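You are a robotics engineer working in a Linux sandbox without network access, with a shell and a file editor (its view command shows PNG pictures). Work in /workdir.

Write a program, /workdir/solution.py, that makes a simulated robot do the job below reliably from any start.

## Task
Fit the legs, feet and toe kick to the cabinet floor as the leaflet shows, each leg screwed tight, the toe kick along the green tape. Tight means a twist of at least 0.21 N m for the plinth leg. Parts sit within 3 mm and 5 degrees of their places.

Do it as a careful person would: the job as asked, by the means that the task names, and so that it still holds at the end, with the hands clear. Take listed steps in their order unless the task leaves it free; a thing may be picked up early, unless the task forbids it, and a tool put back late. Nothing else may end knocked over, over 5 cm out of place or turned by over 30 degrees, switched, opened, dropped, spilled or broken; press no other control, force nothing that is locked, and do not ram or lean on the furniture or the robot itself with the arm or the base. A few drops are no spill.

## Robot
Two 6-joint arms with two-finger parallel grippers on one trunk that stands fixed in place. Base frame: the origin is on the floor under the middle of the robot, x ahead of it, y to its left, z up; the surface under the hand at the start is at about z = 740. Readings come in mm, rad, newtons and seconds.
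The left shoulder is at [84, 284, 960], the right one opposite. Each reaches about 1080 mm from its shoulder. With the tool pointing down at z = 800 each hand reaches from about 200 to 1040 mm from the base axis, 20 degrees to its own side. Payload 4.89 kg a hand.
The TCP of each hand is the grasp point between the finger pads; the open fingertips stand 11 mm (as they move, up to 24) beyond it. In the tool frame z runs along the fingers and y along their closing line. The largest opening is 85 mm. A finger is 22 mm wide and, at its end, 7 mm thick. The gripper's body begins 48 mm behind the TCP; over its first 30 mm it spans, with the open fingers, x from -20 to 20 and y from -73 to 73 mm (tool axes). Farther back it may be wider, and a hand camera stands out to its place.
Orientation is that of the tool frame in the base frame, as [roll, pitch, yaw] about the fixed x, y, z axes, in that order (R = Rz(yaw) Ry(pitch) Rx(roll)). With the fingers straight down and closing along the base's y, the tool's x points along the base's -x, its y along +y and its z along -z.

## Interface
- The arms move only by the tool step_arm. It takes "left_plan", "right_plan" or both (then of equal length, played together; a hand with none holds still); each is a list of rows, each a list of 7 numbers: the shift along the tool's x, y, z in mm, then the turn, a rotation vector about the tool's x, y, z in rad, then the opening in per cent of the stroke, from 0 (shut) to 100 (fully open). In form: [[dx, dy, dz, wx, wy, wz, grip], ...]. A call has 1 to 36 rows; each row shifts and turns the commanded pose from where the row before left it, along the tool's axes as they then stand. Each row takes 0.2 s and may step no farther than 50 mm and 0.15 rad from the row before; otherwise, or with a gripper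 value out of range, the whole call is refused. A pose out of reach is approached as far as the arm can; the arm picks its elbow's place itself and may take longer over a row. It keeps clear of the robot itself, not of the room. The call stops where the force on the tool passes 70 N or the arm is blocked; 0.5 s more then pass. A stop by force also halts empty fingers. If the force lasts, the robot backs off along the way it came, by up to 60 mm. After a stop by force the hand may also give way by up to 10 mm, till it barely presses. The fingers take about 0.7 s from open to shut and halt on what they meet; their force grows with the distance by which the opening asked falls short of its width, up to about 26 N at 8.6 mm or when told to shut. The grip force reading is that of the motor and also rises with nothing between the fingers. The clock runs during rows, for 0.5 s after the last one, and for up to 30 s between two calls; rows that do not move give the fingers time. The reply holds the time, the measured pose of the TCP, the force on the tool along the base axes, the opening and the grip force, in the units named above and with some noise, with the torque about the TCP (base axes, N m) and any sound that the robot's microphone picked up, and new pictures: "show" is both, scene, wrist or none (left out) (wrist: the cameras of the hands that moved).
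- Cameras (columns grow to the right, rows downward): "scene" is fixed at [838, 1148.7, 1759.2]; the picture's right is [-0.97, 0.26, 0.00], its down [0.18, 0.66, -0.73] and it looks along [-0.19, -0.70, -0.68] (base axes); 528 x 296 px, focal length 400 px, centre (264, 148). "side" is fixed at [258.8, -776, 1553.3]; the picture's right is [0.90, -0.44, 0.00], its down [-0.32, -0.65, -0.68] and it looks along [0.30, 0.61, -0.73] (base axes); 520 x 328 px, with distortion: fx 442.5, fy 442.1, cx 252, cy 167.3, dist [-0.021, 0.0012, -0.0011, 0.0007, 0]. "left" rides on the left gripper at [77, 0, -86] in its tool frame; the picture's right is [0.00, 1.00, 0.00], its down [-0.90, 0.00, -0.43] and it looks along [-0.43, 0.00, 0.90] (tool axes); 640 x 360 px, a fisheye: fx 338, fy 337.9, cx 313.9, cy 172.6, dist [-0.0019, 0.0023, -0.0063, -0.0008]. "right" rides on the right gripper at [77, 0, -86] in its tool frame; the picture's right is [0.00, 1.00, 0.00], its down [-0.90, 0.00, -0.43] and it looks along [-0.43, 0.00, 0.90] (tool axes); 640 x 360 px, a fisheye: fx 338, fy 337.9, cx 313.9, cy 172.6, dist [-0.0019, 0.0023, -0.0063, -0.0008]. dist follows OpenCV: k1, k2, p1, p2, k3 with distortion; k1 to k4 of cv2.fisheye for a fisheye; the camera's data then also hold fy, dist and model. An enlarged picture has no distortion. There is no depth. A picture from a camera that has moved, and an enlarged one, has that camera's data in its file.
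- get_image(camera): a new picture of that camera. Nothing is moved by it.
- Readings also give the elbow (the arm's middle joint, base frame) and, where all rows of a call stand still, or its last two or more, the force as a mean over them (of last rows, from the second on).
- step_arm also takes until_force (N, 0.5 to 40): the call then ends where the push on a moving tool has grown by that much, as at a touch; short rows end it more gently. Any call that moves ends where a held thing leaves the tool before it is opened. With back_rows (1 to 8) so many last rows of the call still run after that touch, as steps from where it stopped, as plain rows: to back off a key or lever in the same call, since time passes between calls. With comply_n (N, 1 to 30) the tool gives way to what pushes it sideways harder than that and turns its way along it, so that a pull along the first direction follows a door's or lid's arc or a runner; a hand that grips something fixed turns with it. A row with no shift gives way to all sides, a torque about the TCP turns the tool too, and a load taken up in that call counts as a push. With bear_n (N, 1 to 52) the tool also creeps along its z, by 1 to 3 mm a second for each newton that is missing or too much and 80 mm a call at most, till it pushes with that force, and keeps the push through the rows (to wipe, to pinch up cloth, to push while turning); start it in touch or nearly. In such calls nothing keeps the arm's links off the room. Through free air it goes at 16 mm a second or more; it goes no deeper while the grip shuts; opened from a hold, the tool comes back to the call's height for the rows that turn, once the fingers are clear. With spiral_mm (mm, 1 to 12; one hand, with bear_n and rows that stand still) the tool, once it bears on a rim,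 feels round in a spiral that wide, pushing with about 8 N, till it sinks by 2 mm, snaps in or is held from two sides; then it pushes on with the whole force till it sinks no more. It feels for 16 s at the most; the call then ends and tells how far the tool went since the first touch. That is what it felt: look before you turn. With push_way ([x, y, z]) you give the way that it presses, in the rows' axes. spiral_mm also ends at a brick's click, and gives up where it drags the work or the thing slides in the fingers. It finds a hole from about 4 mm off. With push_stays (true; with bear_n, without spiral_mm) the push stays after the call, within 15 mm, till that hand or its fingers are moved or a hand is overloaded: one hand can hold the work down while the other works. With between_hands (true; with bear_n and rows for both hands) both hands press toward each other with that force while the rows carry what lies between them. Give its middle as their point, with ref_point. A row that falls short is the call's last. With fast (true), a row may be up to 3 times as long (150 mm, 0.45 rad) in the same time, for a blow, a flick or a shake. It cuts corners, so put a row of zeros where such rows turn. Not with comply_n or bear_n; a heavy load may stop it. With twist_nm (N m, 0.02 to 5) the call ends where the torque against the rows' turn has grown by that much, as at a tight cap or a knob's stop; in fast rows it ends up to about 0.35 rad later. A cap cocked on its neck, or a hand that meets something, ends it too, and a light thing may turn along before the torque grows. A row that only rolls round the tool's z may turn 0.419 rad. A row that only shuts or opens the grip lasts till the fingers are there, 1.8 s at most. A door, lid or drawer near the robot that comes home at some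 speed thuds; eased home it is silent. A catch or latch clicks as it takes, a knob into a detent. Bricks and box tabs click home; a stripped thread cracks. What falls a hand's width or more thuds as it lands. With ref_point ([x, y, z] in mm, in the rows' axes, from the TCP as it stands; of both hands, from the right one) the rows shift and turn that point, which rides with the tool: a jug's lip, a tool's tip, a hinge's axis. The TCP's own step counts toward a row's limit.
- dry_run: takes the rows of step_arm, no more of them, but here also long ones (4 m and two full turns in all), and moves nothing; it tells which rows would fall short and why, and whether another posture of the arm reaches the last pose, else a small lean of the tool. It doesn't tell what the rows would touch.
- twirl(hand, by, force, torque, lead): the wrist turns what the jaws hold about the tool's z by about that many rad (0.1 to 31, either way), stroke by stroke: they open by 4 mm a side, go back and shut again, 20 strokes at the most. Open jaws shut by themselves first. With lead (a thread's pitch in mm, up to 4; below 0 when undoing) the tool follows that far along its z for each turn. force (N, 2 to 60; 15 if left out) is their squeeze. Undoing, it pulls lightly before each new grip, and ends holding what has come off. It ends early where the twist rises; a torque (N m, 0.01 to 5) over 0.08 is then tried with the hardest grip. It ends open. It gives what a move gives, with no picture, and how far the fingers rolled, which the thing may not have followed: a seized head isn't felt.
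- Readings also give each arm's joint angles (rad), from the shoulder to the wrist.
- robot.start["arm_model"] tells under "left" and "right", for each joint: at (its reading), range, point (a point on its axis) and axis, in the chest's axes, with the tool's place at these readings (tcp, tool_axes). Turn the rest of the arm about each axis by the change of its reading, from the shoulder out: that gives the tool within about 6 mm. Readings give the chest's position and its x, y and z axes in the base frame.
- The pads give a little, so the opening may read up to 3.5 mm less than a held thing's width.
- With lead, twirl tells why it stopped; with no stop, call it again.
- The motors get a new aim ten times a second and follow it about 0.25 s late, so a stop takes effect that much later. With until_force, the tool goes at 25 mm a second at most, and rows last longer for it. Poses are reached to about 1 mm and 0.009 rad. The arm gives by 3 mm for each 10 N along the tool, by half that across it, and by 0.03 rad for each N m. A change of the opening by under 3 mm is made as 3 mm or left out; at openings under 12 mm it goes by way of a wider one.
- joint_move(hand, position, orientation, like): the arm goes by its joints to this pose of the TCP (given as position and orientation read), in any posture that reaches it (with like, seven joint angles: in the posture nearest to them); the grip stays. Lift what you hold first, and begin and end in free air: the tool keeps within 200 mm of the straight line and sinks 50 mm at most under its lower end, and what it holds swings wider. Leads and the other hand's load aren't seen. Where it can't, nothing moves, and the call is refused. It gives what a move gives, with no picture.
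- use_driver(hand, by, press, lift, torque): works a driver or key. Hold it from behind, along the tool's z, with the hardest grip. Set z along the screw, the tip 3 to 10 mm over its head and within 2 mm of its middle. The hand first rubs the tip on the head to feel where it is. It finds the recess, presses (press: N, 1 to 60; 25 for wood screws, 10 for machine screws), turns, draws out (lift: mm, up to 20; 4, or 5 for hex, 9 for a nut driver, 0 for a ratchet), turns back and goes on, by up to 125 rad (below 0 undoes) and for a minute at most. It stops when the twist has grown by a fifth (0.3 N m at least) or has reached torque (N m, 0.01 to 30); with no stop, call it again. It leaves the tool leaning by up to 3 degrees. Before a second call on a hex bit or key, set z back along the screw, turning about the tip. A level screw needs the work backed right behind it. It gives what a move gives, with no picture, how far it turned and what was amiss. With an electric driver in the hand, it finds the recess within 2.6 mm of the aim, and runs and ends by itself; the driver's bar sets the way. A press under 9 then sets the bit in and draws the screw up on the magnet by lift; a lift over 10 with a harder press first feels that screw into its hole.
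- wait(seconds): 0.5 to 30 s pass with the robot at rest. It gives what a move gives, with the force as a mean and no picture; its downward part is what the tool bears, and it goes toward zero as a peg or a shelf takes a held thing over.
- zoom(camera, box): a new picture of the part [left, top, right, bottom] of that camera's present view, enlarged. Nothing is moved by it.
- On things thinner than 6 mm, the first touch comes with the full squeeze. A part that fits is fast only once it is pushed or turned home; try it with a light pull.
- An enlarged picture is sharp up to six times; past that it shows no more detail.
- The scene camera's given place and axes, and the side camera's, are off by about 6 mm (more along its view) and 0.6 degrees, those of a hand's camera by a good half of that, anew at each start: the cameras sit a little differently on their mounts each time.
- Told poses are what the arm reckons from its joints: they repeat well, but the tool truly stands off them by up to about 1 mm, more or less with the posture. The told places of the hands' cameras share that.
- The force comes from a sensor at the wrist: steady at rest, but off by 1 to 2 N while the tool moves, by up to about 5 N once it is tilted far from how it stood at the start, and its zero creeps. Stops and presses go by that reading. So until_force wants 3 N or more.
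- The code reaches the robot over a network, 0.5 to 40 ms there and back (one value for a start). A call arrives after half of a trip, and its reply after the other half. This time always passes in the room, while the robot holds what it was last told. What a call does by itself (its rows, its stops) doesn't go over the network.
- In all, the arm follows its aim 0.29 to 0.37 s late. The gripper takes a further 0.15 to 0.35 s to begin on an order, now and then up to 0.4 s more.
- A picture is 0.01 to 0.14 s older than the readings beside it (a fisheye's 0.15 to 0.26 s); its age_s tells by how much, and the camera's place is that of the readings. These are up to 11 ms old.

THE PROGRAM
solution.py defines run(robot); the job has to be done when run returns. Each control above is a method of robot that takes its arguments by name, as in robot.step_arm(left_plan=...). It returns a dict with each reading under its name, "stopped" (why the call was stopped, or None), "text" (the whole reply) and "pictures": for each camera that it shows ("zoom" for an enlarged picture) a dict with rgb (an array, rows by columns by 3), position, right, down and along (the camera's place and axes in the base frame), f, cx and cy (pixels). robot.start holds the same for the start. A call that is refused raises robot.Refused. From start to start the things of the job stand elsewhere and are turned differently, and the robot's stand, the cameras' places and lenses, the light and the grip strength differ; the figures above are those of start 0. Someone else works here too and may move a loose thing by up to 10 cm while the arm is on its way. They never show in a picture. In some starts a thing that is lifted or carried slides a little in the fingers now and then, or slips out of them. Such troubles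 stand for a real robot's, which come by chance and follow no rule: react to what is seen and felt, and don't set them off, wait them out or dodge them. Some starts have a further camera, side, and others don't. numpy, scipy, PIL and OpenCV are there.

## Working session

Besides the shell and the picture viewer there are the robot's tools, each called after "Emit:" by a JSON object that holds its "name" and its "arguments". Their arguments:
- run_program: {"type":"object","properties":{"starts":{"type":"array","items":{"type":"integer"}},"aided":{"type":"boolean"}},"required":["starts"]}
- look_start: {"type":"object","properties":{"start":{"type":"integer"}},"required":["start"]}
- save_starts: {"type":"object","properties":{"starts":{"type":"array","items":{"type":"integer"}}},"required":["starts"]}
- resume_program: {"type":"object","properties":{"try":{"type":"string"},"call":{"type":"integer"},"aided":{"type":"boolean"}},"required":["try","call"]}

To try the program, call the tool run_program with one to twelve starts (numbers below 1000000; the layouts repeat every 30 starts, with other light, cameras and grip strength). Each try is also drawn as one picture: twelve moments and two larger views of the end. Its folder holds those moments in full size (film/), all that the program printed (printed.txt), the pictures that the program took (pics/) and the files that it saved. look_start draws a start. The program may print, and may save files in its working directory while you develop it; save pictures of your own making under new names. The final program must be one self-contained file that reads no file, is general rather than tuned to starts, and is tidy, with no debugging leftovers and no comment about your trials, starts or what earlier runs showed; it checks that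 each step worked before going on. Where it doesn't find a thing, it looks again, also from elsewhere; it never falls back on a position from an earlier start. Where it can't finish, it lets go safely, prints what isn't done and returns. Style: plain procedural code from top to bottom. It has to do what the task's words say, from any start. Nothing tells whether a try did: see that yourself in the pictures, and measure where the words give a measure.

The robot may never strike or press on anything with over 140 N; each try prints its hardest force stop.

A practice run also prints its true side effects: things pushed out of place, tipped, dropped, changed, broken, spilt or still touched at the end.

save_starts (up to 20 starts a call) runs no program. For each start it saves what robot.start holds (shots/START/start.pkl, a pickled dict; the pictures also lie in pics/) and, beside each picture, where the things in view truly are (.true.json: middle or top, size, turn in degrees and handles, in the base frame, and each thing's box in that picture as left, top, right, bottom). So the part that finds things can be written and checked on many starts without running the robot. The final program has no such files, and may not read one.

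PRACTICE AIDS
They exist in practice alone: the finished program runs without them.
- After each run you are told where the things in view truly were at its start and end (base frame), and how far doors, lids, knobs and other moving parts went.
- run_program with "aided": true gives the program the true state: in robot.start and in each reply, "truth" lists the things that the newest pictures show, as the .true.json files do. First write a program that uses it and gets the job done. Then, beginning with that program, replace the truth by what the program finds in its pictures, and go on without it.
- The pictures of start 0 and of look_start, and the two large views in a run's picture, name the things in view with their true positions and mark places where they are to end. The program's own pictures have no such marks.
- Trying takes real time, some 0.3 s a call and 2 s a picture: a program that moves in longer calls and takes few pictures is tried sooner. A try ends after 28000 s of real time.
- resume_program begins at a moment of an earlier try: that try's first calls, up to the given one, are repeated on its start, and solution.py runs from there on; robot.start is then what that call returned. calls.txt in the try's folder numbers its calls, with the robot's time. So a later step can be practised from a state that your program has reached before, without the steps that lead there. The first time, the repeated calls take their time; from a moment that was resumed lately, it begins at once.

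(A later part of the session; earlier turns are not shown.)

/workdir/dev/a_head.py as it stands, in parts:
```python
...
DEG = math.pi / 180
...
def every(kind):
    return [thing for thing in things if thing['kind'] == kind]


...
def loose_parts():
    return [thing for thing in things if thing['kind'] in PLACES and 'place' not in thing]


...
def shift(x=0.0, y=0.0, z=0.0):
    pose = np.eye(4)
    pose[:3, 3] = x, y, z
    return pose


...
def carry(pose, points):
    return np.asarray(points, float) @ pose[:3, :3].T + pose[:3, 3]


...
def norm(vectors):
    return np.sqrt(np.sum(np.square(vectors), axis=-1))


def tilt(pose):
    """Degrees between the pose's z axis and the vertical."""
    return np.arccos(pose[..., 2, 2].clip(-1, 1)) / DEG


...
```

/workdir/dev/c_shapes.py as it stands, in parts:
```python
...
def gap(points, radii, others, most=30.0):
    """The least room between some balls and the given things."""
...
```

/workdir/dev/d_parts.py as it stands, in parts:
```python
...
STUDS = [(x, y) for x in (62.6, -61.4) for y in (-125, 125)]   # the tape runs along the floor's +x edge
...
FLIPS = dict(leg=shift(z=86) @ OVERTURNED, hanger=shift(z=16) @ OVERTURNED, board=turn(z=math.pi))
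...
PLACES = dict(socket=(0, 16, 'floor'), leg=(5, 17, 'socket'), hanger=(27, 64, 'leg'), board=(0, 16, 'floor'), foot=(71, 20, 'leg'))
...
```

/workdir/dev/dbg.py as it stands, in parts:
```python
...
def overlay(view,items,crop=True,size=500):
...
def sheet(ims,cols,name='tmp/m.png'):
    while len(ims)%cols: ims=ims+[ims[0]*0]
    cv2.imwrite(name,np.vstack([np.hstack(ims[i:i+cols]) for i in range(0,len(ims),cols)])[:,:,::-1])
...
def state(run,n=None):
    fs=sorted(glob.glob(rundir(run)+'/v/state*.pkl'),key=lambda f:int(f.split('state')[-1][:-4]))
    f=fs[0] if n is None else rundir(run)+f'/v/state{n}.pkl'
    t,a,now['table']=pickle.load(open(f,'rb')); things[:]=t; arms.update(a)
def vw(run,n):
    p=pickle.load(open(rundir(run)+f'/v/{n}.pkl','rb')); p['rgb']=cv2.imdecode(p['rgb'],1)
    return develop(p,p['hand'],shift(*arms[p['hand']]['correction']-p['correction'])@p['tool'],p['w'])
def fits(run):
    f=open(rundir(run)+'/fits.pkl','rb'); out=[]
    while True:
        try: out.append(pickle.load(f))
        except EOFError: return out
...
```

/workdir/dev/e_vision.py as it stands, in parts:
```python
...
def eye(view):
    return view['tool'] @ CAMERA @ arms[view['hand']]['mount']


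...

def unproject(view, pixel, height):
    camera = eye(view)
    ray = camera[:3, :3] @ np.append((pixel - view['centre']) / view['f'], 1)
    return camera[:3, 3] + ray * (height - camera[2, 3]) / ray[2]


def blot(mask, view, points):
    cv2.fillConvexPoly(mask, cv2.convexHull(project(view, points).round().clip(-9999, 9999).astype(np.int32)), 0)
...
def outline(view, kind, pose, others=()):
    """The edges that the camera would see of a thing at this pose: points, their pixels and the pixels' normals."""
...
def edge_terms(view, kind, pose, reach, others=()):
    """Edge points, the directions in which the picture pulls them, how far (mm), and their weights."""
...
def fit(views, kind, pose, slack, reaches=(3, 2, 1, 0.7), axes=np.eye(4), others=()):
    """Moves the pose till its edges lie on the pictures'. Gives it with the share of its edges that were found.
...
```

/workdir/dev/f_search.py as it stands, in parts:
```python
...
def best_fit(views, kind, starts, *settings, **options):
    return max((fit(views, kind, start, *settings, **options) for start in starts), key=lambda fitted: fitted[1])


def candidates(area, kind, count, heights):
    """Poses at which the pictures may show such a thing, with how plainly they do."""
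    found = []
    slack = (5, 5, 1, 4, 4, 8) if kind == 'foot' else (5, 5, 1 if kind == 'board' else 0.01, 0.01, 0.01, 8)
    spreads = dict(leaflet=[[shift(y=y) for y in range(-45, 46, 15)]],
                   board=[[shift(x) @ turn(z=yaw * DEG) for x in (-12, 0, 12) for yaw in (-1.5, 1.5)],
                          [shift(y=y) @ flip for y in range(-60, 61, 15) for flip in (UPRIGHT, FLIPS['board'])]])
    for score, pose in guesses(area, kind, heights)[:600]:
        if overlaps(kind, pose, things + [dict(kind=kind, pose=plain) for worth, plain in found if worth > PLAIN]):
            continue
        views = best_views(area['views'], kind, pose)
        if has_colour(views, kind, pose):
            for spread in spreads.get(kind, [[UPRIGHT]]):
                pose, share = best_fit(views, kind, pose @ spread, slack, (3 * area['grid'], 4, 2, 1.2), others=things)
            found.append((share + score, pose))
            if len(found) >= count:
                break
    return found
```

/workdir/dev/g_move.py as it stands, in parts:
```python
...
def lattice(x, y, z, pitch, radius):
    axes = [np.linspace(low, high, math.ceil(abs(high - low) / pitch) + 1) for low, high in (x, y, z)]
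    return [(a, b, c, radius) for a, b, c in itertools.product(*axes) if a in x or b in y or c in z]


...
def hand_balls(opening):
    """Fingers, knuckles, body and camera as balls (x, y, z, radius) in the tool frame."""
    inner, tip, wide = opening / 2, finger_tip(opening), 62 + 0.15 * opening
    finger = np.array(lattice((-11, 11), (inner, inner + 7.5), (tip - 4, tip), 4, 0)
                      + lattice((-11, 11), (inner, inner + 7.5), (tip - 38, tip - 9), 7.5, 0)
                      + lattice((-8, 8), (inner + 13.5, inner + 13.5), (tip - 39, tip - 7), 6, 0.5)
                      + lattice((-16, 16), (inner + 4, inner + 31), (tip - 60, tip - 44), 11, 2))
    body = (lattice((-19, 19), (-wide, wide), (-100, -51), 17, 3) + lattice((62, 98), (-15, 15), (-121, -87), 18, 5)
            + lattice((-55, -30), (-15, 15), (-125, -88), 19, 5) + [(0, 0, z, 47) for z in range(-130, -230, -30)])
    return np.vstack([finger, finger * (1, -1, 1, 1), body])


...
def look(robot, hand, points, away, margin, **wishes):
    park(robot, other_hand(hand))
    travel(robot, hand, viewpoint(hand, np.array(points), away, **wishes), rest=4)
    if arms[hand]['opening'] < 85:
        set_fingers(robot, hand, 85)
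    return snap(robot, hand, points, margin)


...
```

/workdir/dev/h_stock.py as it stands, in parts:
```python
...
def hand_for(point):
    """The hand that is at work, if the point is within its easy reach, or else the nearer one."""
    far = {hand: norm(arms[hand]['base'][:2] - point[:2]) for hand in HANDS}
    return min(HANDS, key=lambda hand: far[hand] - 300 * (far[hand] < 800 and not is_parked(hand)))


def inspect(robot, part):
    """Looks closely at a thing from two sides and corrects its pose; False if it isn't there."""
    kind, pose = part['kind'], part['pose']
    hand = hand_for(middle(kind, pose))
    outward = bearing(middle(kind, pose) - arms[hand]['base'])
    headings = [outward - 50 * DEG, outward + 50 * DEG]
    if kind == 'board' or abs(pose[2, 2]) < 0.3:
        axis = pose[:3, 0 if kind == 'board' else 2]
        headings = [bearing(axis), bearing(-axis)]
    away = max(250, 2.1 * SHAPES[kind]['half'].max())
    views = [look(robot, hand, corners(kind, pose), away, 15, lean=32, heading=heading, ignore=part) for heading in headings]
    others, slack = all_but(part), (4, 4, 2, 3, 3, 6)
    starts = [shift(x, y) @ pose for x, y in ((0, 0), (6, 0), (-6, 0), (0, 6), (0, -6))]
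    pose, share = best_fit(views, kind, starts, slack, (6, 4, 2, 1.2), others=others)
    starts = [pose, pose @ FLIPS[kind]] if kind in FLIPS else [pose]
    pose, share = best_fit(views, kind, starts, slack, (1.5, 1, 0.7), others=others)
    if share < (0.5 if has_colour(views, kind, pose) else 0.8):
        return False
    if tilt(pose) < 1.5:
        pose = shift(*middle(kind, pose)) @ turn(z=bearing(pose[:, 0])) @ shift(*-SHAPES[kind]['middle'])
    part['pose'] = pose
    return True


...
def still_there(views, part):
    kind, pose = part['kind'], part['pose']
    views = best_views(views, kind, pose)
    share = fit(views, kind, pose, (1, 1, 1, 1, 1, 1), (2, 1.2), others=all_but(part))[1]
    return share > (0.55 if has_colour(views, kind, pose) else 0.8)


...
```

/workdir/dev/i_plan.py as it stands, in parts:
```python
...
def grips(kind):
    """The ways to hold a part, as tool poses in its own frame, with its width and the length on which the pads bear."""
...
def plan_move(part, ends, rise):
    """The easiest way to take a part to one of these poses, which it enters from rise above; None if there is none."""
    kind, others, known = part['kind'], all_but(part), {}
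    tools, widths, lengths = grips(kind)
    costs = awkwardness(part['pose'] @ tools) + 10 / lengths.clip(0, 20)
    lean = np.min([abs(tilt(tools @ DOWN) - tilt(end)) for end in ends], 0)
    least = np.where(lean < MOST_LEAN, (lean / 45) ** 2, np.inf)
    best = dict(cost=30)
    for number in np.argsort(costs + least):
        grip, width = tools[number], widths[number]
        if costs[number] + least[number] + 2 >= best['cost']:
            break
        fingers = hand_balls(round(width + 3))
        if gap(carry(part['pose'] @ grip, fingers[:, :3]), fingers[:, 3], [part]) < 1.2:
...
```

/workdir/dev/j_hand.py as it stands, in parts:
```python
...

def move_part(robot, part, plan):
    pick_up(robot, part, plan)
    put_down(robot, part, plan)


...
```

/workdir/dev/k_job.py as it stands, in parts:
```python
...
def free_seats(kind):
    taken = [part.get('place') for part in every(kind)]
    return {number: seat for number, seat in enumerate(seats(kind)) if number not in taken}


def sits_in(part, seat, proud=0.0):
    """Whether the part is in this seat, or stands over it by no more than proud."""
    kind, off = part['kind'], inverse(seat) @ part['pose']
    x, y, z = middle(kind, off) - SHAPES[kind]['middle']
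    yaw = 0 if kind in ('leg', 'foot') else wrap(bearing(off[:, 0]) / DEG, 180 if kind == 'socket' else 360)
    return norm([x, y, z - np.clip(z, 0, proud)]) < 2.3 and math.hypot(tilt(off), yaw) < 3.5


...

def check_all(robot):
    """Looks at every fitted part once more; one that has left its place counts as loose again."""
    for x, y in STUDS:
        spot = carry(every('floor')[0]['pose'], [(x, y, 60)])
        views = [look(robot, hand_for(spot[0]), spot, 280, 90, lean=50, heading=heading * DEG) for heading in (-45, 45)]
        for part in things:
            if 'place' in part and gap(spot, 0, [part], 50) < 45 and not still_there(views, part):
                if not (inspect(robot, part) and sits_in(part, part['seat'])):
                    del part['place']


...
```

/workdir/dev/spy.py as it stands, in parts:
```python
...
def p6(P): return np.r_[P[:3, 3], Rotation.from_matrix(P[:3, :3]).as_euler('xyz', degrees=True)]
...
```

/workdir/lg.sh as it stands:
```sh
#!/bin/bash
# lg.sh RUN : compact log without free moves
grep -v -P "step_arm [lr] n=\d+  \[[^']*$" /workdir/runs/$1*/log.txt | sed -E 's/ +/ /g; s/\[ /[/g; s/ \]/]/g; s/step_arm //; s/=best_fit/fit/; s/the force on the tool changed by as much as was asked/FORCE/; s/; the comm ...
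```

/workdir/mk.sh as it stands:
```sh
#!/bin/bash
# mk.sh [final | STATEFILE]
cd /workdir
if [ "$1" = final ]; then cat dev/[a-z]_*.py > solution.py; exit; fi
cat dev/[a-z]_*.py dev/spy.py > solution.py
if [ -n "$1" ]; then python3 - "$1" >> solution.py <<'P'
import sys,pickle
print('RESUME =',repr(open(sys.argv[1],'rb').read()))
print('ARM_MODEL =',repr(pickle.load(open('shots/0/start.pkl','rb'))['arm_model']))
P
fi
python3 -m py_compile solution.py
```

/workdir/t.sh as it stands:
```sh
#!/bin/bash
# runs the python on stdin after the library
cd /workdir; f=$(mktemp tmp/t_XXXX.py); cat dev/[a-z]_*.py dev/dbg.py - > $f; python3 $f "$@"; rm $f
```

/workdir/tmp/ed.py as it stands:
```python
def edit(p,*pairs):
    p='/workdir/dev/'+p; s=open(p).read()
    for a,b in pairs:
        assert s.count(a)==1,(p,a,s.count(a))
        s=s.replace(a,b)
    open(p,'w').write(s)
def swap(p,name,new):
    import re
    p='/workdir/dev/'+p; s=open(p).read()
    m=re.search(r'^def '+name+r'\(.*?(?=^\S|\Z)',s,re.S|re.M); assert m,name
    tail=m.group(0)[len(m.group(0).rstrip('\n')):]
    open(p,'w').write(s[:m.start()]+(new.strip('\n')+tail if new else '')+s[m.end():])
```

```bash
cd /workdir; export OMP_NUM_THREADS=1; ls runs | tail -30; ./t.sh <<'E'
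def ev(views,kind,pose,others,reach=0.7):
    t=[edge_terms(v,kind,pose,reach,others) for v in views]
    points,pull,miss,weight=(np.concatenate(p) for p in zip(*t))
    f=np.minimum(2*weight,1)*(abs(miss)<reach)
    return f.sum(),len(f)
for run in ['019_start122','019_start120','019_start123','019_start125']:
    state(run)
    n=0
    for f in fits(run):
        if len(f['starts'])==2 and f['kind'] in FLIPS:
            if f['kind']=='board':
                n+=1
                if n>8: continue
            V=[vw(run,k) for k in f['views']]
            out=[]
            for s in f['starts']:
                P,sh=fit(V,f['kind'],s,*f['a'],**f['k'])
                a,b=ev(V,f['kind'],P,f['k']['others'])
                out.append(f'{sh:.2f} {a:.0f}/{b} ev {a-.4*b:.0f}')
            print(run,f['kind'],f['views'],round(tilt(f['starts'][0])),out)
E
```

```text
011_start74
012_start20
012_start21
012_start75
012_start76
012_start77
012_start78
012_start79
012_start82
012_start83
012_start84
012_start85
012_start86
013_start87
013_start88
013_start89
013_start90
013_start91
013_start92
014_start8
015_start8
016_start8
017_start8
018_start8
019_start120
019_start121
019_start122
019_start123
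019_start124
019_start125
019_start122 board [28, 29] 0 ['0.73 605/833 ev 271', '0.66 550/821 ev 222']
019_start122 leg [30, 31] 90 ['0.79 410/517 ev 203', '0.95 505/532 ev 293']
019_start122 leg [32, 33] 90 ['0.80 434/540 ev 218', '0.95 509/541 ev 293']
019_start122 leg [34, 35] 90 ['0.80 355/444 ev 178', '0.92 430/469 ev 242']
019_start122 leg [60, 61] 90 ['0.95 514/541 ev 298', '0.80 428/541 ev 211']
019_start122 leg [64, 65] 0 ['0.94 486/517 ev 280', '0.79 396/500 ev 196']
019_start122 leg [66, 67] 0 ['0.94 457/490 ev 261', '0.76 374/491 ev 177']
019_start122 leg [68, 69] 90 ['0.95 506/533 ev 293', '0.77 395/516 ev 189']
019_start122 leg [71, 72] 90 ['0.95 513/541 ev 296', '0.73 397/541 ev 180']
019_start122 leg [75, 76] 0 ['0.94 480/513 ev 275', '0.79 396/499 ev 196']
019_start122 leg [77, 78] 0 ['0.93 447/482 ev 254', '0.81 395/487 ev 201']
019_start122 leg [79, 80] 90 ['0.93 437/466 ev 251', '0.83 369/446 ev 191']
019_start122 leg [83, 84] 0 ['0.95 491/516 ev 285', '0.80 399/500 ev 199']
019_start122 leg [85, 86] 0 ['0.93 455/487 ev 260', '0.79 389/489 ev 193']
019_start122 leg [87, 88] 90 ['0.11 58/532 ev -154', '0.10 52/515 ev -154']
019_start122 leg [92, 93] 89 ['0.78 405/517 ev 198', '0.93 500/533 ev 287']
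019_start122 leg [96, 97] 0 ['0.95 486/512 ev 282', '0.79 392/497 ev 193']
019_start122 leg [98, 99] 0 ['0.93 446/478 ev 255', '0.80 390/484 ev 196']
019_start122 hanger [100, 101] 1 ['0.96 553/575 ev 323', '0.66 441/663 ev 176']
019_start122 hanger [104, 105] 0 ['0.93 380/409 ev 217', '0.74 332/455 ev 150']
019_start122 hanger [106, 107] 0 ['0.96 548/569 ev 320', '0.67 436/658 ev 173']
019_start122 hanger [110, 111] 0 ['0.94 422/450 ev 242', '0.73 361/494 ev 164']
019_start122 board [112, 113] 0 ['0.75 609/814 ev 284', '0.64 516/806 ev 194']
019_start122 board [117, 118] 0 ['0.77 669/852 ev 329', '0.80 534/653 ev 273']
019_start122 board [122, 123] 0 ['0.70 592/849 ev 253', '0.90 591/657 ev 329']
019_start122 board [127, 128] 0 ['0.82 701/852 ev 360', '0.85 563/658 ev 300']
019_start122 board [132, 133] 0 ['0.69 589/855 ev 247', '0.90 597/660 ev 333']
019_start122 board [137, 138] 0 ['0.77 674/853 ev 333', '0.80 525/655 ev 263']
019_start122 board [142, 143] 0 ['0.63 535/848 ev 196', '0.83 545/653 ev 284']
019_start120 board [28, 29] 0 ['0.77 648/832 ev 315', '0.71 588/822 ev 259']
019_start120 leg [30, 31] 90 ['0.76 408/540 ev 192', '0.93 498/540 ev 282']
019_start120 leg [32, 33] 90 ['0.76 416/541 ev 200', '0.92 504/541 ev 287']
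019_start120 leg [34, 35] 90 ['0.76 406/536 ev 191', '0.92 488/534 ev 275']
019_start120 leg [60, 61] 90 ['0.93 502/541 ev 285', '0.80 429/540 ev 213']
019_start120 leg [64, 65] 0 ['0.93 476/511 ev 271', '0.77 388/500 ev 188']
019_start120 leg [66, 67] 0 ['0.93 448/483 ev 255', '0.78 380/488 ev 185']
019_start120 leg [68, 69] 90 ['0.91 495/541 ev 278', '0.74 406/540 ev 190']
019_start120 leg [72, 73] 0 ['0.94 494/526 ev 284', '0.78 391/504 ev 190']
019_start120 leg [74, 75] 0 ['0.94 456/487 ev 261', '0.78 383/490 ev 187']
019_start120 leg [76, 77] 90 ['0.93 500/540 ev 284', '0.76 415/540 ev 199']
019_start120 leg [80, 81] 0 ['0.93 475/515 ev 269', '0.78 387/499 ev 188']
019_start120 leg [82, 83] 0 ['0.94 452/483 ev 259', '0.78 379/486 ev 185']
019_start120 leg [84, 85] 90 ['0.91 485/533 ev 272', '0.77 414/535 ev 200']
019_start120 leg [88, 89] 0 ['0.94 492/524 ev 282', '0.77 391/505 ev 189']
019_start120 leg [90, 91] 0 ['0.92 446/485 ev 252', '0.77 375/486 ev 181']
019_start120 hanger [96, 97] 0 ['0.96 553/576 ev 322', '0.71 471/662 ev 206']
019_start120 hanger [99, 100] 0 ['0.98 572/583 ev 339', '0.74 501/670 ev 233']
019_start120 hanger [103, 104] 0 ['0.96 428/448 ev 249', '0.73 358/491 ev 162']
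019_start120 hanger [105, 106] 0 ['0.00 0/0 ev 0', '0.00 0/0 ev 0']
019_start120 hanger [110, 111] 0 ['0.95 536/564 ev 311', '0.60 386/651 ev 126']
019_start120 hanger [114, 115] 0 ['0.97 424/439 ev 249', '0.72 352/484 ev 158']
019_start120 board [119, 120] 0 ['0.74 611/815 ev 285', '0.68 549/804 ev 227']
019_start120 board [124, 125] 0 ['0.82 652/797 ev 333', '0.73 591/806 ev 268']
019_start123 board [28, 29] 0 ['0.73 607/832 ev 274', '0.66 541/823 ev 212']
019_start123 leg [30, 31] 90 ['0.93 507/542 ev 291', '0.81 442/541 ev 226']
019_start123 leg [32, 33] 90 ['0.82 447/542 ev 230', '0.95 513/541 ev 296']
019_start123 leg [34, 35] 90 ['0.81 437/541 ev 220', '0.94 510/542 ev 293']
019_start123 leg [36, 37] 90 ['0.95 451/476 ev 261', '0.77 395/511 ev 191']
019_start123 leg [62, 63] 90 ['0.92 505/542 ev 288', '0.80 439/543 ev 222']
019_start123 leg [66, 67] 0 ['0.93 489/528 ev 278', '0.79 401/505 ev 199']
019_start123 leg [68, 69] 0 ['0.92 452/487 ev 257', '0.80 395/489 ev 200']
019_start123 leg [70, 71] 90 ['0.95 510/540 ev 294', '0.81 441/542 ev 224']
019_start123 leg [74, 75] 0 ['0.95 498/525 ev 288', '0.83 412/503 ev 211']
019_start123 leg [76, 77] 0 ['0.94 458/486 ev 264', '0.80 395/489 ev 199']
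019_start123 leg [78, 79] 90 ['0.95 515/541 ev 299', '0.81 437/541 ev 221']
019_start123 leg [82, 83] 0 ['0.95 491/513 ev 286', '0.81 400/498 ev 201']
019_start123 leg [84, 85] 0 ['0.95 457/481 ev 265', '0.81 393/484 ev 199']
019_start123 leg [86, 87] 90 ['0.96 461/483 ev 268', '0.74 379/511 ev 175']
019_start123 leg [90, 91] 0 ['0.94 497/526 ev 287', '0.80 403/504 ev 201']
019_start123 leg [92, 93] 0 ['0.95 457/483 ev 264', '0.82 403/488 ev 208']
019_start123 hanger [94, 95] 1 ['0.97 550/565 ev 324', '0.69 449/652 ev 188']
019_start123 hanger [98, 99] 0 ['0.94 415/441 ev 238', '0.75 363/485 ev 169']
019_start123 hanger [100, 101] 1 ['0.96 539/564 ev 313', '0.70 455/650 ev 195']
019_start123 hanger [104, 105] 0 ['0.95 424/446 ev 246', '0.76 370/491 ev 174']
019_start123 board [114, 115] 0 ['0.74 618/815 ev 292', '0.69 557/806 ev 234']
019_start123 board [119, 120] 0 ['0.88 725/823 ev 396', '0.83 625/752 ev 324']
019_start125 board [28, 29] 1 ['0.72 594/826 ev 264', '0.63 522/829 ev 190']
019_start125 leg [30, 31] 89 ['0.72 389/541 ev 173', '0.83 449/541 ev 233']
019_start125 leg [32, 33] 90 ['0.70 377/541 ev 161', '0.80 437/540 ev 221']
019_start125 leg [34, 35] 90 ['0.83 451/541 ev 234', '0.71 381/540 ev 165']
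019_start125 leg [36, 37] 91 ['0.80 363/454 ev 182', '0.78 360/461 ev 176']
019_start125 leg [64, 65] 90 ['0.79 430/541 ev 214', '0.67 390/541 ev 174']
019_start125 leg [68, 69] 0 ['0.94 491/526 ev 281', '0.81 410/502 ev 209']
019_start125 leg [70, 71] 0 ['0.94 452/482 ev 259', '0.82 399/486 ev 204']
019_start125 leg [72, 73] 90 ['0.94 508/541 ev 292', '0.78 425/540 ev 209']
019_start125 leg [76, 77] 0 ['0.93 487/522 ev 278', '0.79 406/500 ev 206']
019_start125 leg [78, 79] 0 ['0.92 443/483 ev 250', '0.78 373/486 ev 179']
019_start125 leg [80, 81] 90 ['0.83 451/542 ev 234', '0.72 393/542 ev 177']
019_start125 leg [84, 85] 0 ['0.94 496/526 ev 286', '0.80 403/502 ev 202']
019_start125 leg [86, 87] 0 ['0.92 450/486 ev 256', '0.81 399/490 ev 203']
019_start125 leg [88, 89] 91 ['0.94 422/451 ev 242', '0.76 350/460 ev 166']
019_start125 leg [91, 92] 1 ['0.25 145/572 ev -84', '0.25 137/550 ev -83']
019_start125 leg [96, 97] 90 ['0.82 443/541 ev 227', '0.67 375/542 ev 158']
019_start125 leg [98, 99] 90 ['0.81 440/542 ev 224', '0.66 365/542 ev 149']
019_start125 leg [104, 105] 0 ['0.93 480/515 ev 274', '0.77 389/497 ev 190']
019_start125 leg [106, 107] 0 ['0.94 453/480 ev 261', '0.81 390/484 ev 196']
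019_start125 hanger [108, 109] 0 ['0.93 530/571 ev 302', '0.71 427/599 ev 188']
019_start125 hanger [112, 113] 1 ['0.93 417/446 ev 239', '0.77 382/492 ev 185']
019_start125 hanger [114, 115] 0 ['0.97 549/565 ev 323', '0.71 467/661 ev 203']
019_start125 hanger [118, 119] 0 ['0.94 384/409 ev 220', '0.76 347/460 ev 163']
019_start125 board [128, 129] 1 ['0.71 587/825 ev 257', '0.62 512/830 ev 180']
019_start125 board [133, 134] 0 ['0.80 615/766 ev 309', '0.70 542/770 ev 234']
```

```bash
cd /workdir; export OMP_NUM_THREADS=1; ./t.sh <<'E'
run='019_start125'
state(run)
ims=[]
for f in fits(run):
    if len(f['starts'])==2 and f['views'] in ([36,37],[64,65],[30,31]):
        for k in f['views']: ims.append(overlay(vw(run,k),[(f['kind'],f['pose'])]))
sheet([ims[i] for i in (0,2,4,1,3,5)],3)
E
```

```text
(no output)
```

View /workdir/tmp/m.png

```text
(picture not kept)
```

```bash
cd /workdir; export OMP_NUM_THREADS=1; ./t.sh <<'E'
import collections
R=collections.defaultdict(list)
for run in ['019_start122','019_start120','019_start123','019_start125','019_start121','019_start124']:
    state(run)
    n=0
    for f in fits(run):
        if len(f['starts'])==2 and f['kind'] in FLIPS and f['share']>0.5:
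            if f['kind']=='board':
                n+=1
                if n>8: continue
            V=[vw(run,k) for k in f['views']]
            for reaches in ((1.5,1,0.7),(1.5,1.2,1),(2,1.5,1.2),(2,1.5,1.5)):
                e=[]
                for s in f['starts']:
                    P,sh=fit(V,f['kind'],s,f['a'][0],reaches,**f['k'])
                    e.append((sh-0.4)*sum(len(outline(v,f['kind'],P,f['k']['others'])[0]) for v in V))
                if reaches[-1]==0.7: sg=np.sign(e[0]-e[1])
                R[f['kind'],reaches].append(sg*(e[0]-e[1]))
for k in sorted(R): print(k,np.sort(R[k])[:6].round(),np.median(R[k]).round())
E
```

```text
('board', (1.5, 1, 0.7)) [47. 51. 51. 57. 60. 61.] 67.0
('board', (1.5, 1.2, 1)) [73. 75. 82. 82. 83. 83.] 89.0
('board', (2, 1.5, 1.2)) [69. 73. 80. 82. 84. 86.] 94.0
('board', (2, 1.5, 1.5)) [48. 54. 70. 76. 85. 86.] 91.0
('hanger', (1.5, 1, 0.7)) [53. 58. 62. 66. 70. 80.] 110.0
('hanger', (1.5, 1.2, 1)) [37. 38. 46. 54. 56. 58.] 73.0
('hanger', (2, 1.5, 1.2)) [28. 28. 33. 42. 49. 50.] 63.0
('hanger', (2, 1.5, 1.5)) [10. 10. 18. 30. 32. 34.] 41.0
('leg', (1.5, 1, 0.7)) [ 8. 47. 47. 51. 52. 53.] 78.0
('leg', (1.5, 1.2, 1)) [26. 27. 33. 35. 37. 38.] 65.0
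('leg', (2, 1.5, 1.2)) [24. 24. 28. 29. 30. 31.] 57.0
('leg', (2, 1.5, 1.5)) [ 3.  9. 10. 10. 11. 11.] 44.0
```

```bash
cd /workdir; ./lg.sh 019_start120 230 | sed -n '/fit_part hanger/,$p' | head -150
```

```text
 fit_part hanger [536.8 -272.9 740. 0. 0. 11.1] state328
 inspect hanger
 fit hanger [96, 97] 0.98 [536.9 -272.9 740.1 -0.2 -0.4 11.1] moved [0.1 -0. 0.2] 0.4 true [-0.7 -0.2 -0.2 0.]
 fit hanger [96, 97] 0.96 [536.9 -272.9 740.2 0. -0.4 11.1] moved [-0. 0. 0.] 0.2 true [-0.6 -0.2 -0.2 0.]
 =inspect True
 =plan_move right 3.1 60.6 60.6 lean 0 0 end [652.3 195. 785. -0. 0. 0.]
 pick_up hanger
 =still_there True hanger [98] [0.73, 1.38] 0.99
 #337 t=1249 (2) r n=9 {'until_force': 6} [536.9 -273.1 767.3] F [-0.5 0.4 0.8] w 61.1 
 put_down hanger
 #341 t=1258 (6) r n=23 [635.9 135.9 898.6] F [-0.6 -0.1 0.1] w 0.0 ['heard: thud', 'stopped in row 17 (right hand): the held thing left the tool']
 TROUBLE put_down stopped in row 17 (right hand): the held thing left the tool
 TROUBLE fit_part stopped in row 17 (right hand): the held thing left the tool
 empty_hands state341
 fit_part hanger [463.8 -195.5 740. -0. -0. -157.] state344
 inspect hanger
 fit hanger [99, 100] 0.99 [463.6 -195.5 740.2 0.2 -0.3 -157.1] moved [-0.1 0.1 0.3] 0.4 true [-0.5 -0.3 -0.3 0.]
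 fit hanger [99, 100] 0.98 [463.6 -195.5 740.3 0.3 -0.4 -157.] moved [-0. -0. 0.1] 0.1 true [-0.5 -0.3 -0.3 0.]
 =inspect True
 =plan_move right 3.1 60.6 60.6 lean 0 0 end [652.3 195. 785. -0. 0. 0.]
 pick_up hanger
 =still_there True hanger [101] [0.54, 1.5] 1.0
 #353 t=1282 (2) r n=10 {'until_force': 6} [464.2 -195.2 767.6] F [-0.7 0.2 0.5] w 60.5 
 put_down hanger
 see_load
 fit hanger [102] 0.71 [655.2 192.5 872.9 0.2 -0.2 -4.4] moved [1. -2. -0.8] 4.3 true [-0.1 0.4 0.1 3.]
 fit hanger [102] 0.92 [654.6 193.4 873.8 3.5 2.6 -4.1] moved [-0.3 0.5 0.3] 4.4 true [0.1 -0.1 -0.3 3.]
 fit leg [102] 0.84 [652.3 194.9 763.2 0. 0. 0.] moved [0. -0.1 0.] 0.0 true [-0.3 0.1 -0.2 0.]
 #361 t=1304 (10) r n=28 {'until_force': 5} [650. 197.1 812.6] F [-1.1 -0.4 3.4] w 41.6 
 inspect hanger
 fit hanger [103, 104] 0.97 [651.7 195.3 785.2 -0.4 -0.1 0.] moved [-0.6 0.4 0.2] 0.4 true [-0.7 -0.4 -0.2 0.]
 fit hanger [103, 104] 0.96 [651.7 195.3 785.2 -0.3 -0.1 -0.] moved [0. 0. 0.] 0.1 true [-0.7 -0.4 -0.3 0.]
 =inspect True
 fit_part hanger [624.9 135.8 740. 0. 0. 0.] state368
 inspect hanger
 fit hanger [105, 106] 0.00 [624.9 135.8 740. 0. 0. 0.] moved [0. 0. 0.] 0.0 true [-12.9 -62.8 18. 0.]
 fit hanger [105, 106] 0.00 [624.9 135.8 740. 0. 0. 0.] moved [0. 0. 0.] 0.0 true [-12.9 -62.8 18. 0.]
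 =inspect False
 fit hanger [109, 108, 107] 0.86 [613.4 68.4 756. -0. 0. 22.3] moved [0.1 -0.7 0.] 0.7 true [-0.5 0.4 2. 0.]
 TROUBLE fit_part a hanger was not where it had been
 empty_hands state378
 fit_part hanger [613.4 68.4 756. -0. 0. 22.3] state378
 inspect hanger
 fit hanger [110, 111] 0.96 [613.3 68.8 758.1 0. -0.4 22.2] moved [-0.1 0.3 2.2] 0.4 true [-0.4 0.1 -0.2 0.]
 fit hanger [110, 111] 0.95 [613.3 68.8 758.2 -0.1 -0.4 22.2] moved [-0. -0. 0.1] 0.1 true [-0.4 0.1 -0.2 0.]
 =inspect True
 =plan_move left 3.2 60.6 60.6 lean 0 0 end [652.4 -55. 785. -0. 0. 0.]
 pick_up hanger
 =still_there True hanger [112] [0.54, 1.56] 0.96
 #386 t=1371 (2) l n=10 {'until_force': 6} [613.5 68.9 785.5] F [0.1 -0.5 1.9] w 60.5 
 put_down hanger
 see_load
 fit hanger [113] 0.92 [652.5 -55.1 873.2 -0.2 -0.3 -0.1] moved [0.2 0. 0.1] 0.4 true [-0.4 0.1 -0.3 0.]
 fit hanger [113] 0.89 [652.2 -54.9 873.6 0.4 0.6 -0.2] moved [-0.1 0.1 0.2] 1.1 true [-0.3 -0. -0.5 0.]
 fit leg [113] 0.77 [652.1 -55. 763.5 -0. 0. 0.] moved [-0. -0.2 -0.] 0.0 true [-0.1 0. -0.5 0.]
 #395 t=1389 (9) l n=28 {'until_force': 5} [651.4 -55.1 812.6] F [-1.2 0.4 4.9] w 42.9 
 inspect hanger
 fit hanger [114, 115] 0.98 [652.2 -55.3 785.4 -0.2 -0.1 0.2] moved [-0.2 -0.2 0.4] 0.3 true [-0.2 0.3 -0.4 0.]
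 fit hanger [114, 115] 0.97 [652.2 -55.3 785.5 -0.2 -0. 0.2] moved [-0. 0. 0.] 0.1 true [-0.2 0.3 -0.5 0.]
 =inspect True
 inspect foot
 fit foot [116, 117] 0.93 [735.3 73.9 740.8 0. -0. 0.] moved [-0.3 -0.2 1.3] 1.1 true [-0.4 0.1 -0.5 0.]
 fit foot [116, 117] 0.92 [735.3 73.9 740.8 0. -0.1 0.] moved [0. 0. 0.] 0.1 true [-0.5 0.1 -0.6 0.]
 =inspect True
 =plan_move left 2.8 68.0 68.0 lean 0 0 end [574.8 375. 740. 0. 0. -80.]
 pick_up foot
 =still_there True foot [118] [0.61, 0.99] 0.93
 #410 t=1421 (2) l n=10 {'until_force': 6} [734.2 73.5 775.2] F [0.2 -0.3 2.2] w 67.8 
 put_down foot
 #414 t=1430 (5) l n=23 [573.4 374.2 869.7] F [-0.4 -0.6 2.1] w 7.7 ['heard: thud', 'stopped in row 17 (left hand): the held thing left the tool']
 TROUBLE put_down stopped in row 17 (left hand): the held thing left the tool
 empty_hands state414
 fit_part board [640.4 -370.7 743.5 0. 0. -90.] state417
 inspect board
 fit board [119, 120] 0.88 [640.4 -370.6 743.9 0.1 -0.2 -90.] moved [-0.1 0.2 0.3] 0.2 true [-0.3 0.4 0.2 0.]
 fit board [119, 120] 0.75 [640.3 -370.8 743.8 0.1 -0.3 -90.] moved [-0. -0.1 -0.1] 0.1 true [-0.2 0.5 0.2 0.]
 =inspect True
 =plan_move right 1.0 30.8 30.8 lean 0 0 end [705.8 70. 758. -0. 0. 0.]
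 pick_up board
 =still_there True board [121] [1.09, 0.94] 0.97
 #427 t=1459 (2) r n=10 {'until_force': 6} [641.1 -370.7 838.6] F [-1. -0.3 0.6] w 31.4 
 put_down board
 see_load
 fit board [122, 123] 0.67 [705. 70.1 797.3 -0.1 0.1 -0.] moved [0.1 0. 0.2] 0.0 true [-0.1 -0.2 -0.3 0.]
 fit board [122, 123] 0.67 [705. 70. 797.3 -0.1 0.1 -0.] moved [-0. -0. 0.] 0.0 true [-0. -0.2 -0.3 0.]
 fit floor [122, 123] 0.79 [589.6 70.1 739.9 -0. 0. 0.] moved [-0.2 0.2 -0.1] 0.0 true
 #439 t=1487 (5) r n=15 {'until_force': 5} [705.6 69.9 852.8] F [-1. 0.2 -0.3] w 12.8 
 inspect board
 fit board [124, 125] 0.86 [705.6 69.9 758. -0.1 -0.2 0.1] moved [-0.4 -0. -0.] 0.3 true [-0.3 0.1 0. 0.]
 fit board [124, 125] 0.82 [705.6 69.9 758. -0.1 -0.2 0.1] moved [-0. -0. 0.] 0.0 true [-0.3 0.1 0. 0.]
 =inspect True
 fit_part foot [689.2 -484.1 740.1 1. -0.9 -0.] state446
 inspect foot
 fit foot [126, 127] 0.94 [688.8 -484.6 740.9 -0.1 -0.1 -0.] moved [-0.2 -0.1 0.8] 1.4 true [-0.9 0.5 -0.7 0.]
 fit foot [126, 127] 0.93 [688.8 -484.6 740.9 -0.2 -0.1 -0.] moved [0. -0. 0.] 0.1 true [-0.9 0.6 -0.7 0.]
 =inspect True
 =plan_move right 1.9 68.0 68.0 lean 0 0 end [528.4 -55.1 829. -0. 0. 20.]
 pick_up foot
 =still_there True foot [128] [0.56, 0.95] 0.99
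 #456 t=1531 (2) r n=9 {'until_force': 6} [689.1 -485. 776.3] F [-1. 0.3 0.4] w 68.5 
 put_down foot
 see_load
 fit foot [129] 0.87 [531.1 -53.5 872.4 -0.1 0.3 19.6] moved [-0.3 1. -0.7] 0.0 true [-0.4 -0.6 -0.2 0.]
 fit foot [129] 0.88 [532.1 -54.1 873.2 -0.8 -0.2 19.6] moved [0.7 -0.4 0.8] 0.8 true [-1.1 -0.2 -1. 0.]
 fit leg [129] 0.87 [528.4 -54.6 763.5 0. -0. 0.] moved [0.3 0.3 -0.] 0.0 true [-0.4 -0.4 -0.5 0.]
 #465 t=1549 (6) r n=16 {'until_force': 5} [528.6 -55.2 864.8] F [-1. 0. 0.1] w 49.6 
 inspect foot
 fit foot [130, 131] 0.85 [528.9 -55.3 829.8 -0.2 0.1 20.] moved [0.5 -0.2 0.8] 0.2 true [-1. 0.2 -0.6 0.]
 fit foot [130, 131] 0.83 [528.9 -55.3 829.8 -0.2 0.1 20.] moved [-0. 0. -0.] 0.0 true [-1. 0.2 -0.6 0.]
 =inspect True
 fit_part foot [885.3 -194.5 740.7 -0.1 1. -0.] state472
 inspect foot
 fit foot [132, 133] 0.94 [885.6 -194.6 741. -0.1 0.3 -0.] moved [0.1 -0. 0.3] 0.7 true [-0.9 0.6 -0.8 0.]
 fit foot [132, 133] 0.92 [885.6 -194.6 741. -0.1 0.3 -0.] moved [0. -0. -0.] 0.0 true [-0.9 0.6 -0.7 0.]
 =inspect True
 =plan_move right 2.3 68.0 68.0 lean 0 0 end [652.3 195. 829. 0. 0. 100.]
 pick_up foot
 =still_there True foot [134] [0.52, 0.95] 0.95
 #480 t=1584 (2) r n=10 {'until_force': 6} [885.5 -194.6 777.6] F [-1.2 0.2 0.1] w 67.8 
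 put_down foot
 see_load
 fit foot [135] 0.93 [653. 195.4 871.6 -0. -0.2 99.8] moved [0.4 -0.1 -0.7] 0.0 true [-1. -0.5 -0.4 1.]
 fit foot [135] 0.93 [652.2 195.4 872.3 0.6 -0.3 99.8] moved [-0.6 0. 0.6] 0.6 true [-0.4 -0.6 -1. 1.]
 fit leg [135] 0.88 [652.6 195.1 763.2 -0. 0. 0.] moved [0.4 0. 0.] 0.0 true [-0.6 -0.1 -0.2 0.]
 #487 t=1600 (6) r n=16 {'until_force': 5} [652.5 195.3 867.6] F [-0.8 0.2 2.7] w 49.3 
 inspect foot
 fit foot [136, 137] 0.86 [652.2 195.2 829.8 0.2 0. 100.] moved [-0.1 0.3 0.8] 0.2 true [-0.2 -0.4 -0.5 0.]
 fit foot [136, 137] 0.85 [652.2 195.2 829.8 0.2 0. 100.] moved [-0. -0. -0.] 0.1 true [-0.2 -0.4 -0.5 0.]
 =inspect True
 fit_part foot [449.8 350. 740. 0. 0. -80.] state494
 inspect foot
 fit foot [138, 139] 0.93 [450.8 350. 741.2 -0.1 -0.3 -80.] moved [1. 0.1 1.2] 0.3 true [0.1 0.1 -0.9 0.]
 fit foot [138, 139] 0.92 [451. 349.9 741.2 0.1 -0.5 -80.] moved [0.1 -0.1 0.1] 0.4 true [0. 0.2 -1. 0.]
 =inspect True
 =plan_move left 1.9 68.0 68.0 lean 0 0 end [528.3 194.9 829. -0. -0. -130.]
 pick_up foot
 =still_there True foot [140] [0.57, 0.94] 0.95
 #502 t=1632 (2) l n=9 {'until_force': 6} [451.3 350.1 775.5] F [0.2 -0.4 1.7] w 67.8 
 put_down foot
 see_load
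 fit foot [141] 0.92 [528.7 194.6 872.6 0.3 -0.1 -123.1] moved [0.6 0.2 -0.4] 7.0 true [-0.6 -0.6 -0.4 0.]
 fit foot [141] 0.92 [529. 194.7 872.4 0.5 0.1 -123.1] moved [0.2 0. -0.2] 0.3 true [-0.8 -0.6 -0.2 0.]
 fit leg [141] 0.91 [528.4 195.2 763.3 -0. 0. 0.] moved [-0.1 0.2 -0.] 0.0 true [-0.4 -0.2 -0.3 0.]
 #509 t=1646 (5) l n=16 {'until_force': 5} [527.4 194.9 865.1] F [-0.2 0.3 4.5] w 48.6 
 inspect foot
 fit foot [142, 143] 0.83 [527.9 195.4 829.5 -0.1 0. -130.] moved [-0.3 0.4 0.5] 0.1 true [0.2 -0.2 -0.2 0.]
 fit foot [142, 143] 0.82 [527.9 195.4 829.5 -0.1 -0. -130.] moved [-0. 0. -0.] 0.0 true [0.2 -0.2 -0.2 0.]
 =inspect True
 fit_part foot [573.9 374.4 740. 0. 0. 0.] state516
 inspect foot
```

```bash
cd /workdir; export OMP_NUM_THREADS=1; PYTHONPATH=tmp python3 - <<'E'
from ed import *
edit('dev/g_move.py',("""                      + lattice((-16, 16), (inner + 4, inner + 31), (tip - 60, tip - 44), 11, 2))
""","""                      + lattice((-16, 16), (inner + 4, inner + 31), (tip - 60, tip - 44), 11, 2)
                      + [(x, y, z, 6.5) for x in (-12, 0, 12) for y, z in np.linspace((12.7, -77), (inner + 7.7, tip - 44), 12)[:-1]])
"""))
edit('dev/h_stock.py',("""    starts = [pose, pose @ FLIPS[kind]] if kind in FLIPS else [pose]
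    pose, share = best_fit(views, kind, starts, slack, (1.5, 1, 0.7), others=others)
""","""    if kind in FLIPS:
        pose = max((pose, pose @ FLIPS[kind]), key=lambda start: evidence(views, kind, start, others))
    pose, share = best_fit(views, kind, [pose], slack, (1.5, 1, 0.7), others=others)
"""))
edit('dev/f_search.py',("""def candidates(area""","""def evidence(views, kind, pose, others):
    \"\"\"How many more edges the pictures show near this pose than chance would give.\"\"\"
    pose, share = fit(views, kind, pose, (4, 4, 2, 3, 3, 6), (1.5, 1.2, 1), others=others)
    return (share - 0.4) * sum(len(outline(view, kind, pose, others)[0]) for view in views)


def candidates(area"""))
edit('dev/e_vision.py',("""def unproject(view, pixel, height):
    camera = eye(view)
    ray = camera[:3, :3] @ np.append((pixel - view['centre']) / view['f'], 1)
    return camera[:3, 3] + ray * (height - camera[2, 3]) / ray[2]


""",""))
edit('dev/i_plan.py',("""    lean = np.min(""","""    for tried in part.get('tried', ()):
        costs += 0.4 * (norm(tools[:, :3, 3] - tried[:3, 3]) < 8) + 0.4 * (abs(tools[:, :3, 1] @ tried[:3, 1]) > 0.9)
    lean = np.min("""))
edit('dev/j_hand.py',("""def move_part(robot, part, plan):
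""","""def move_part(robot, part, plan):
    part.setdefault('tried', []).append(plan['grip'])
"""))
E
./t.sh <<'E'
state('019_start124',398)
part=[p for p in loose_parts() if p['kind']=='leg'][0]
t0=time.time()
plan=plan_move(part,[shift(z=5)@s for s in free_seats('leg').values()],21)
print(time.time()-t0,plan['cost'],p6(part['pose']@plan['grip']))
for kind in PLACES:
    tools,widths,lengths=grips(kind)
    ok=[gap(carry(g,hand_balls(round(w+3))[:,:3]),hand_balls(round(w+3))[:,3],[dict(kind=kind,pose=np.eye(4))])>=1.2 for g,w in list(zip(tools,widths))[::7]]
    print(kind,len(tools),np.mean(ok))
E
cat tmp/p3.py | head -40
```

```text
0.17194032669067383 2.3020108848851266 [442.24 227.74 783.47 180.     0.   -50.  ]
socket 3552 0.3641732283464567
leg 25200 0.9144444444444444
hanger 6960 0.47537688442211057
board 48 0.2857142857142857
foot 7416 1.0
def lean(T): return round(float(tilt(T@DOWN)))
things[:]=pickle.load(open(f'tmp/things8.pkl','rb'))
now['table']=cv2.convexHull(np.vstack([corners(t['kind'],t['pose'])[:,:2] for t in things if t['kind']!='wall']).astype(np.float32))
for kind in ('socket','hanger','foot','leg'):
    for att in [r[0] for r in RESTS[kind][1:]]+[OVERTURNED]*(kind in('leg','hanger')):
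        part=every(kind)[0]; keep=part['pose']; t0=time.time()
        part['pose']=shift(*middle(kind,keep)[:2],TABLE)@turn(z=1)@resting(kind,att)
        plan=plan_move(part,seats(kind),30); how='seat'
        if not plan: plan=plan_aside(part); how='aside'
        print(kind,round(tilt(att)),how,plan and (plan['hand'],round(plan['cost'],1),plan['width'],lean(part['pose']@plan['grip']),lean(plan['end']@plan['grip']),round(tilt(plan['end'])),plan['end'][:2,3].round()),round(time.time()-t0),flush=True)
        part['pose']=keepTraceback (most recent call last):
  File "<stdin>", line 2, in <module>
  File "/workdir/tmp/ed.py", line 2, in edit
    p='/workdir/dev/'+p; s=open(p).read()
                           ~~~~^^^
FileNotFoundError: [Errno 2] No such file or directory: '/workdir/dev/dev/g_move.py'
```

```bash
cd /workdir; export OMP_NUM_THREADS=1; PYTHONPATH=tmp python3 - <<'E'
from ed import *
edit('g_move.py',("""                      + lattice((-16, 16), (inner + 4, inner + 31), (tip - 60, tip - 44), 11, 2))
""","""                      + lattice((-16, 16), (inner + 4, inner + 31), (tip - 60, tip - 44), 11, 2)
                      + [(x, y, z, 6.5) for x in (-12, 0, 12) for y, z in np.linspace((12.7, -77), (inner + 7.7, tip - 44), 12)[:-1]])
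"""))
edit('h_stock.py',("""    starts = [pose, pose @ FLIPS[kind]] if kind in FLIPS else [pose]
    pose, share = best_fit(views, kind, starts, slack, (1.5, 1, 0.7), others=others)
""","""    if kind in FLIPS:
        pose = max((pose, pose @ FLIPS[kind]), key=lambda start: evidence(views, kind, start, others))
    pose, share = best_fit(views, kind, [pose], slack, (1.5, 1, 0.7), others=others)
"""))
edit('f_search.py',("""def candidates(area""","""def evidence(views, kind, pose, others):
    \"\"\"How many more edges the pictures show near this pose than chance would give.\"\"\"
    pose, share = fit(views, kind, pose, (4, 4, 2, 3, 3, 6), (1.5, 1.2, 1), others=others)
    return (share - 0.4) * sum(len(outline(view, kind, pose, others)[0]) for view in views)


def candidates(area"""))
edit('e_vision.py',("""def unproject(view, pixel, height):
    camera = eye(view)
    ray = camera[:3, :3] @ np.append((pixel - view['centre']) / view['f'], 1)
    return camera[:3, 3] + ray * (height - camera[2, 3]) / ray[2]


""",""))
edit('i_plan.py',("""    lean = np.min(""","""    for tried in part.get('tried', ()):
        costs += 0.4 * (norm(tools[:, :3, 3] - tried[:3, 3]) < 8) + 0.4 * (abs(tools[:, :3, 1] @ tried[:3, 1]) > 0.9)
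    lean = np.min("""))
edit('j_hand.py',("""def move_part(robot, part, plan):
""","""def move_part(robot, part, plan):
    part.setdefault('tried', []).append(plan['grip'])
"""))
E
./t.sh <<'E'
state('019_start124',398)
part=[p for p in loose_parts() if p['kind']=='leg'][0]
t0=time.time()
plan=plan_move(part,[shift(z=5)@s for s in free_seats('leg').values()],21)
print(time.time()-t0,plan['cost'],p6(part['pose']@plan['grip']))
for kind in PLACES:
    tools,widths,lengths=grips(kind)
    ok=[gap(carry(g,hand_balls(round(w+3))[:,:3]),hand_balls(round(w+3))[:,3],[dict(kind=kind,pose=np.eye(4))])>=1.2 for g,w in list(zip(tools,widths))[::7]]
    print(kind,len(tools),np.mean(ok))
E
./t.sh < tmp/p3.py
```

```text
0.05717754364013672 1.033333576757085 [442.24 227.74 817.47 180.     0.   -50.  ]
socket 3552 0.36220472440944884
leg 25200 0.8630555555555556
hanger 6960 0.47537688442211057
board 48 0.2857142857142857
foot 7416 1.0
socket 94 aside ('left', np.float64(4.2), np.float64(42.6), 49, 45, 0, array([ 425., -250.])) 2
socket 124 aside ('left', np.float64(2.1), np.float64(42.6), 34, 20, 70, array([ 412., -250.])) 2
socket 180 aside ('left', np.float64(5.9), np.float64(45.8), 60, 50, 70, array([ 412., -250.])) 1
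hanger 90 seat ('right', np.float64(4.9), np.float64(42.6), 31, 60, 0, array([ 652., -104.])) 0
hanger 180 aside ('right', np.float64(2.9), np.float64(42.6), 0, 0, 180, array([ 414., -249.])) 3
foot 52 seat ('right', np.float64(3.3), np.float64(50.0), 22, 30, 0, array([ 652., -104.])) 0
foot 180 aside ('right', np.float64(7.4), np.float64(50.0), 45, 65, 70, array([ 425., -209.])) 6
leg 90 seat ('left', np.float64(4.3), np.float64(32.0), 45, 45, 0, array([529., 146.])) 1
leg 180 aside ('left', np.float64(4.5), np.float64(32.0), 45, 45, 90, array([462., 322.])) 5
```

```bash
cd /workdir; export OMP_NUM_THREADS=1; PYTHONPATH=tmp python3 - <<'E'
from ed import *
swap('k_job.py','check_all','''def check_all(robot):
    """Looks once more at the parts that aren't screwed down; one that has left its place counts as loose again."""
    for x, y in STUDS:
        spot = carry(every('floor')[0]['pose'], [(x, y, 60)])
        views = [look(robot, hand_for(spot[0]), spot, 280, 90, lean=50, heading=heading * DEG) for heading in (-45, 45)]
        for part in every('hanger') + every('board') + every('foot'):
            if 'place' in part and gap(spot, 0, [part], 50) < 45 and not still_there(views, part):
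                if not (inspect(robot, part) and sits_in(part, part['seat'])):
                    del part['place']
''')
E
./mk.sh; tail -42 dev/k_job.py | head -20
```

```text
                search_table(robot)
                raise Trouble(f'a {kind} is missing')
            things[:] = all_but(parts[0]) + parts[:1]
            fit_part(robot, parts[0])
        except Trouble as trouble:
            failures += 1
            if failures > 10:
                raise
            print(f'Trying again: {trouble}.')
            empty_hands(robot)


def check_all(robot):
    """Looks once more at the parts that aren't screwed down; one that has left its place counts as loose again."""
    for x, y in STUDS:
        spot = carry(every('floor')[0]['pose'], [(x, y, 60)])
        views = [look(robot, hand_for(spot[0]), spot, 280, 90, lean=50, heading=heading * DEG) for heading in (-45, 45)]
        for part in every('hanger') + every('board') + every('foot'):
            if 'place' in part and gap(spot, 0, [part], 50) < 45 and not still_there(views, part):
                if not (inspect(robot, part) and sits_in(part, part['seat'])):
```

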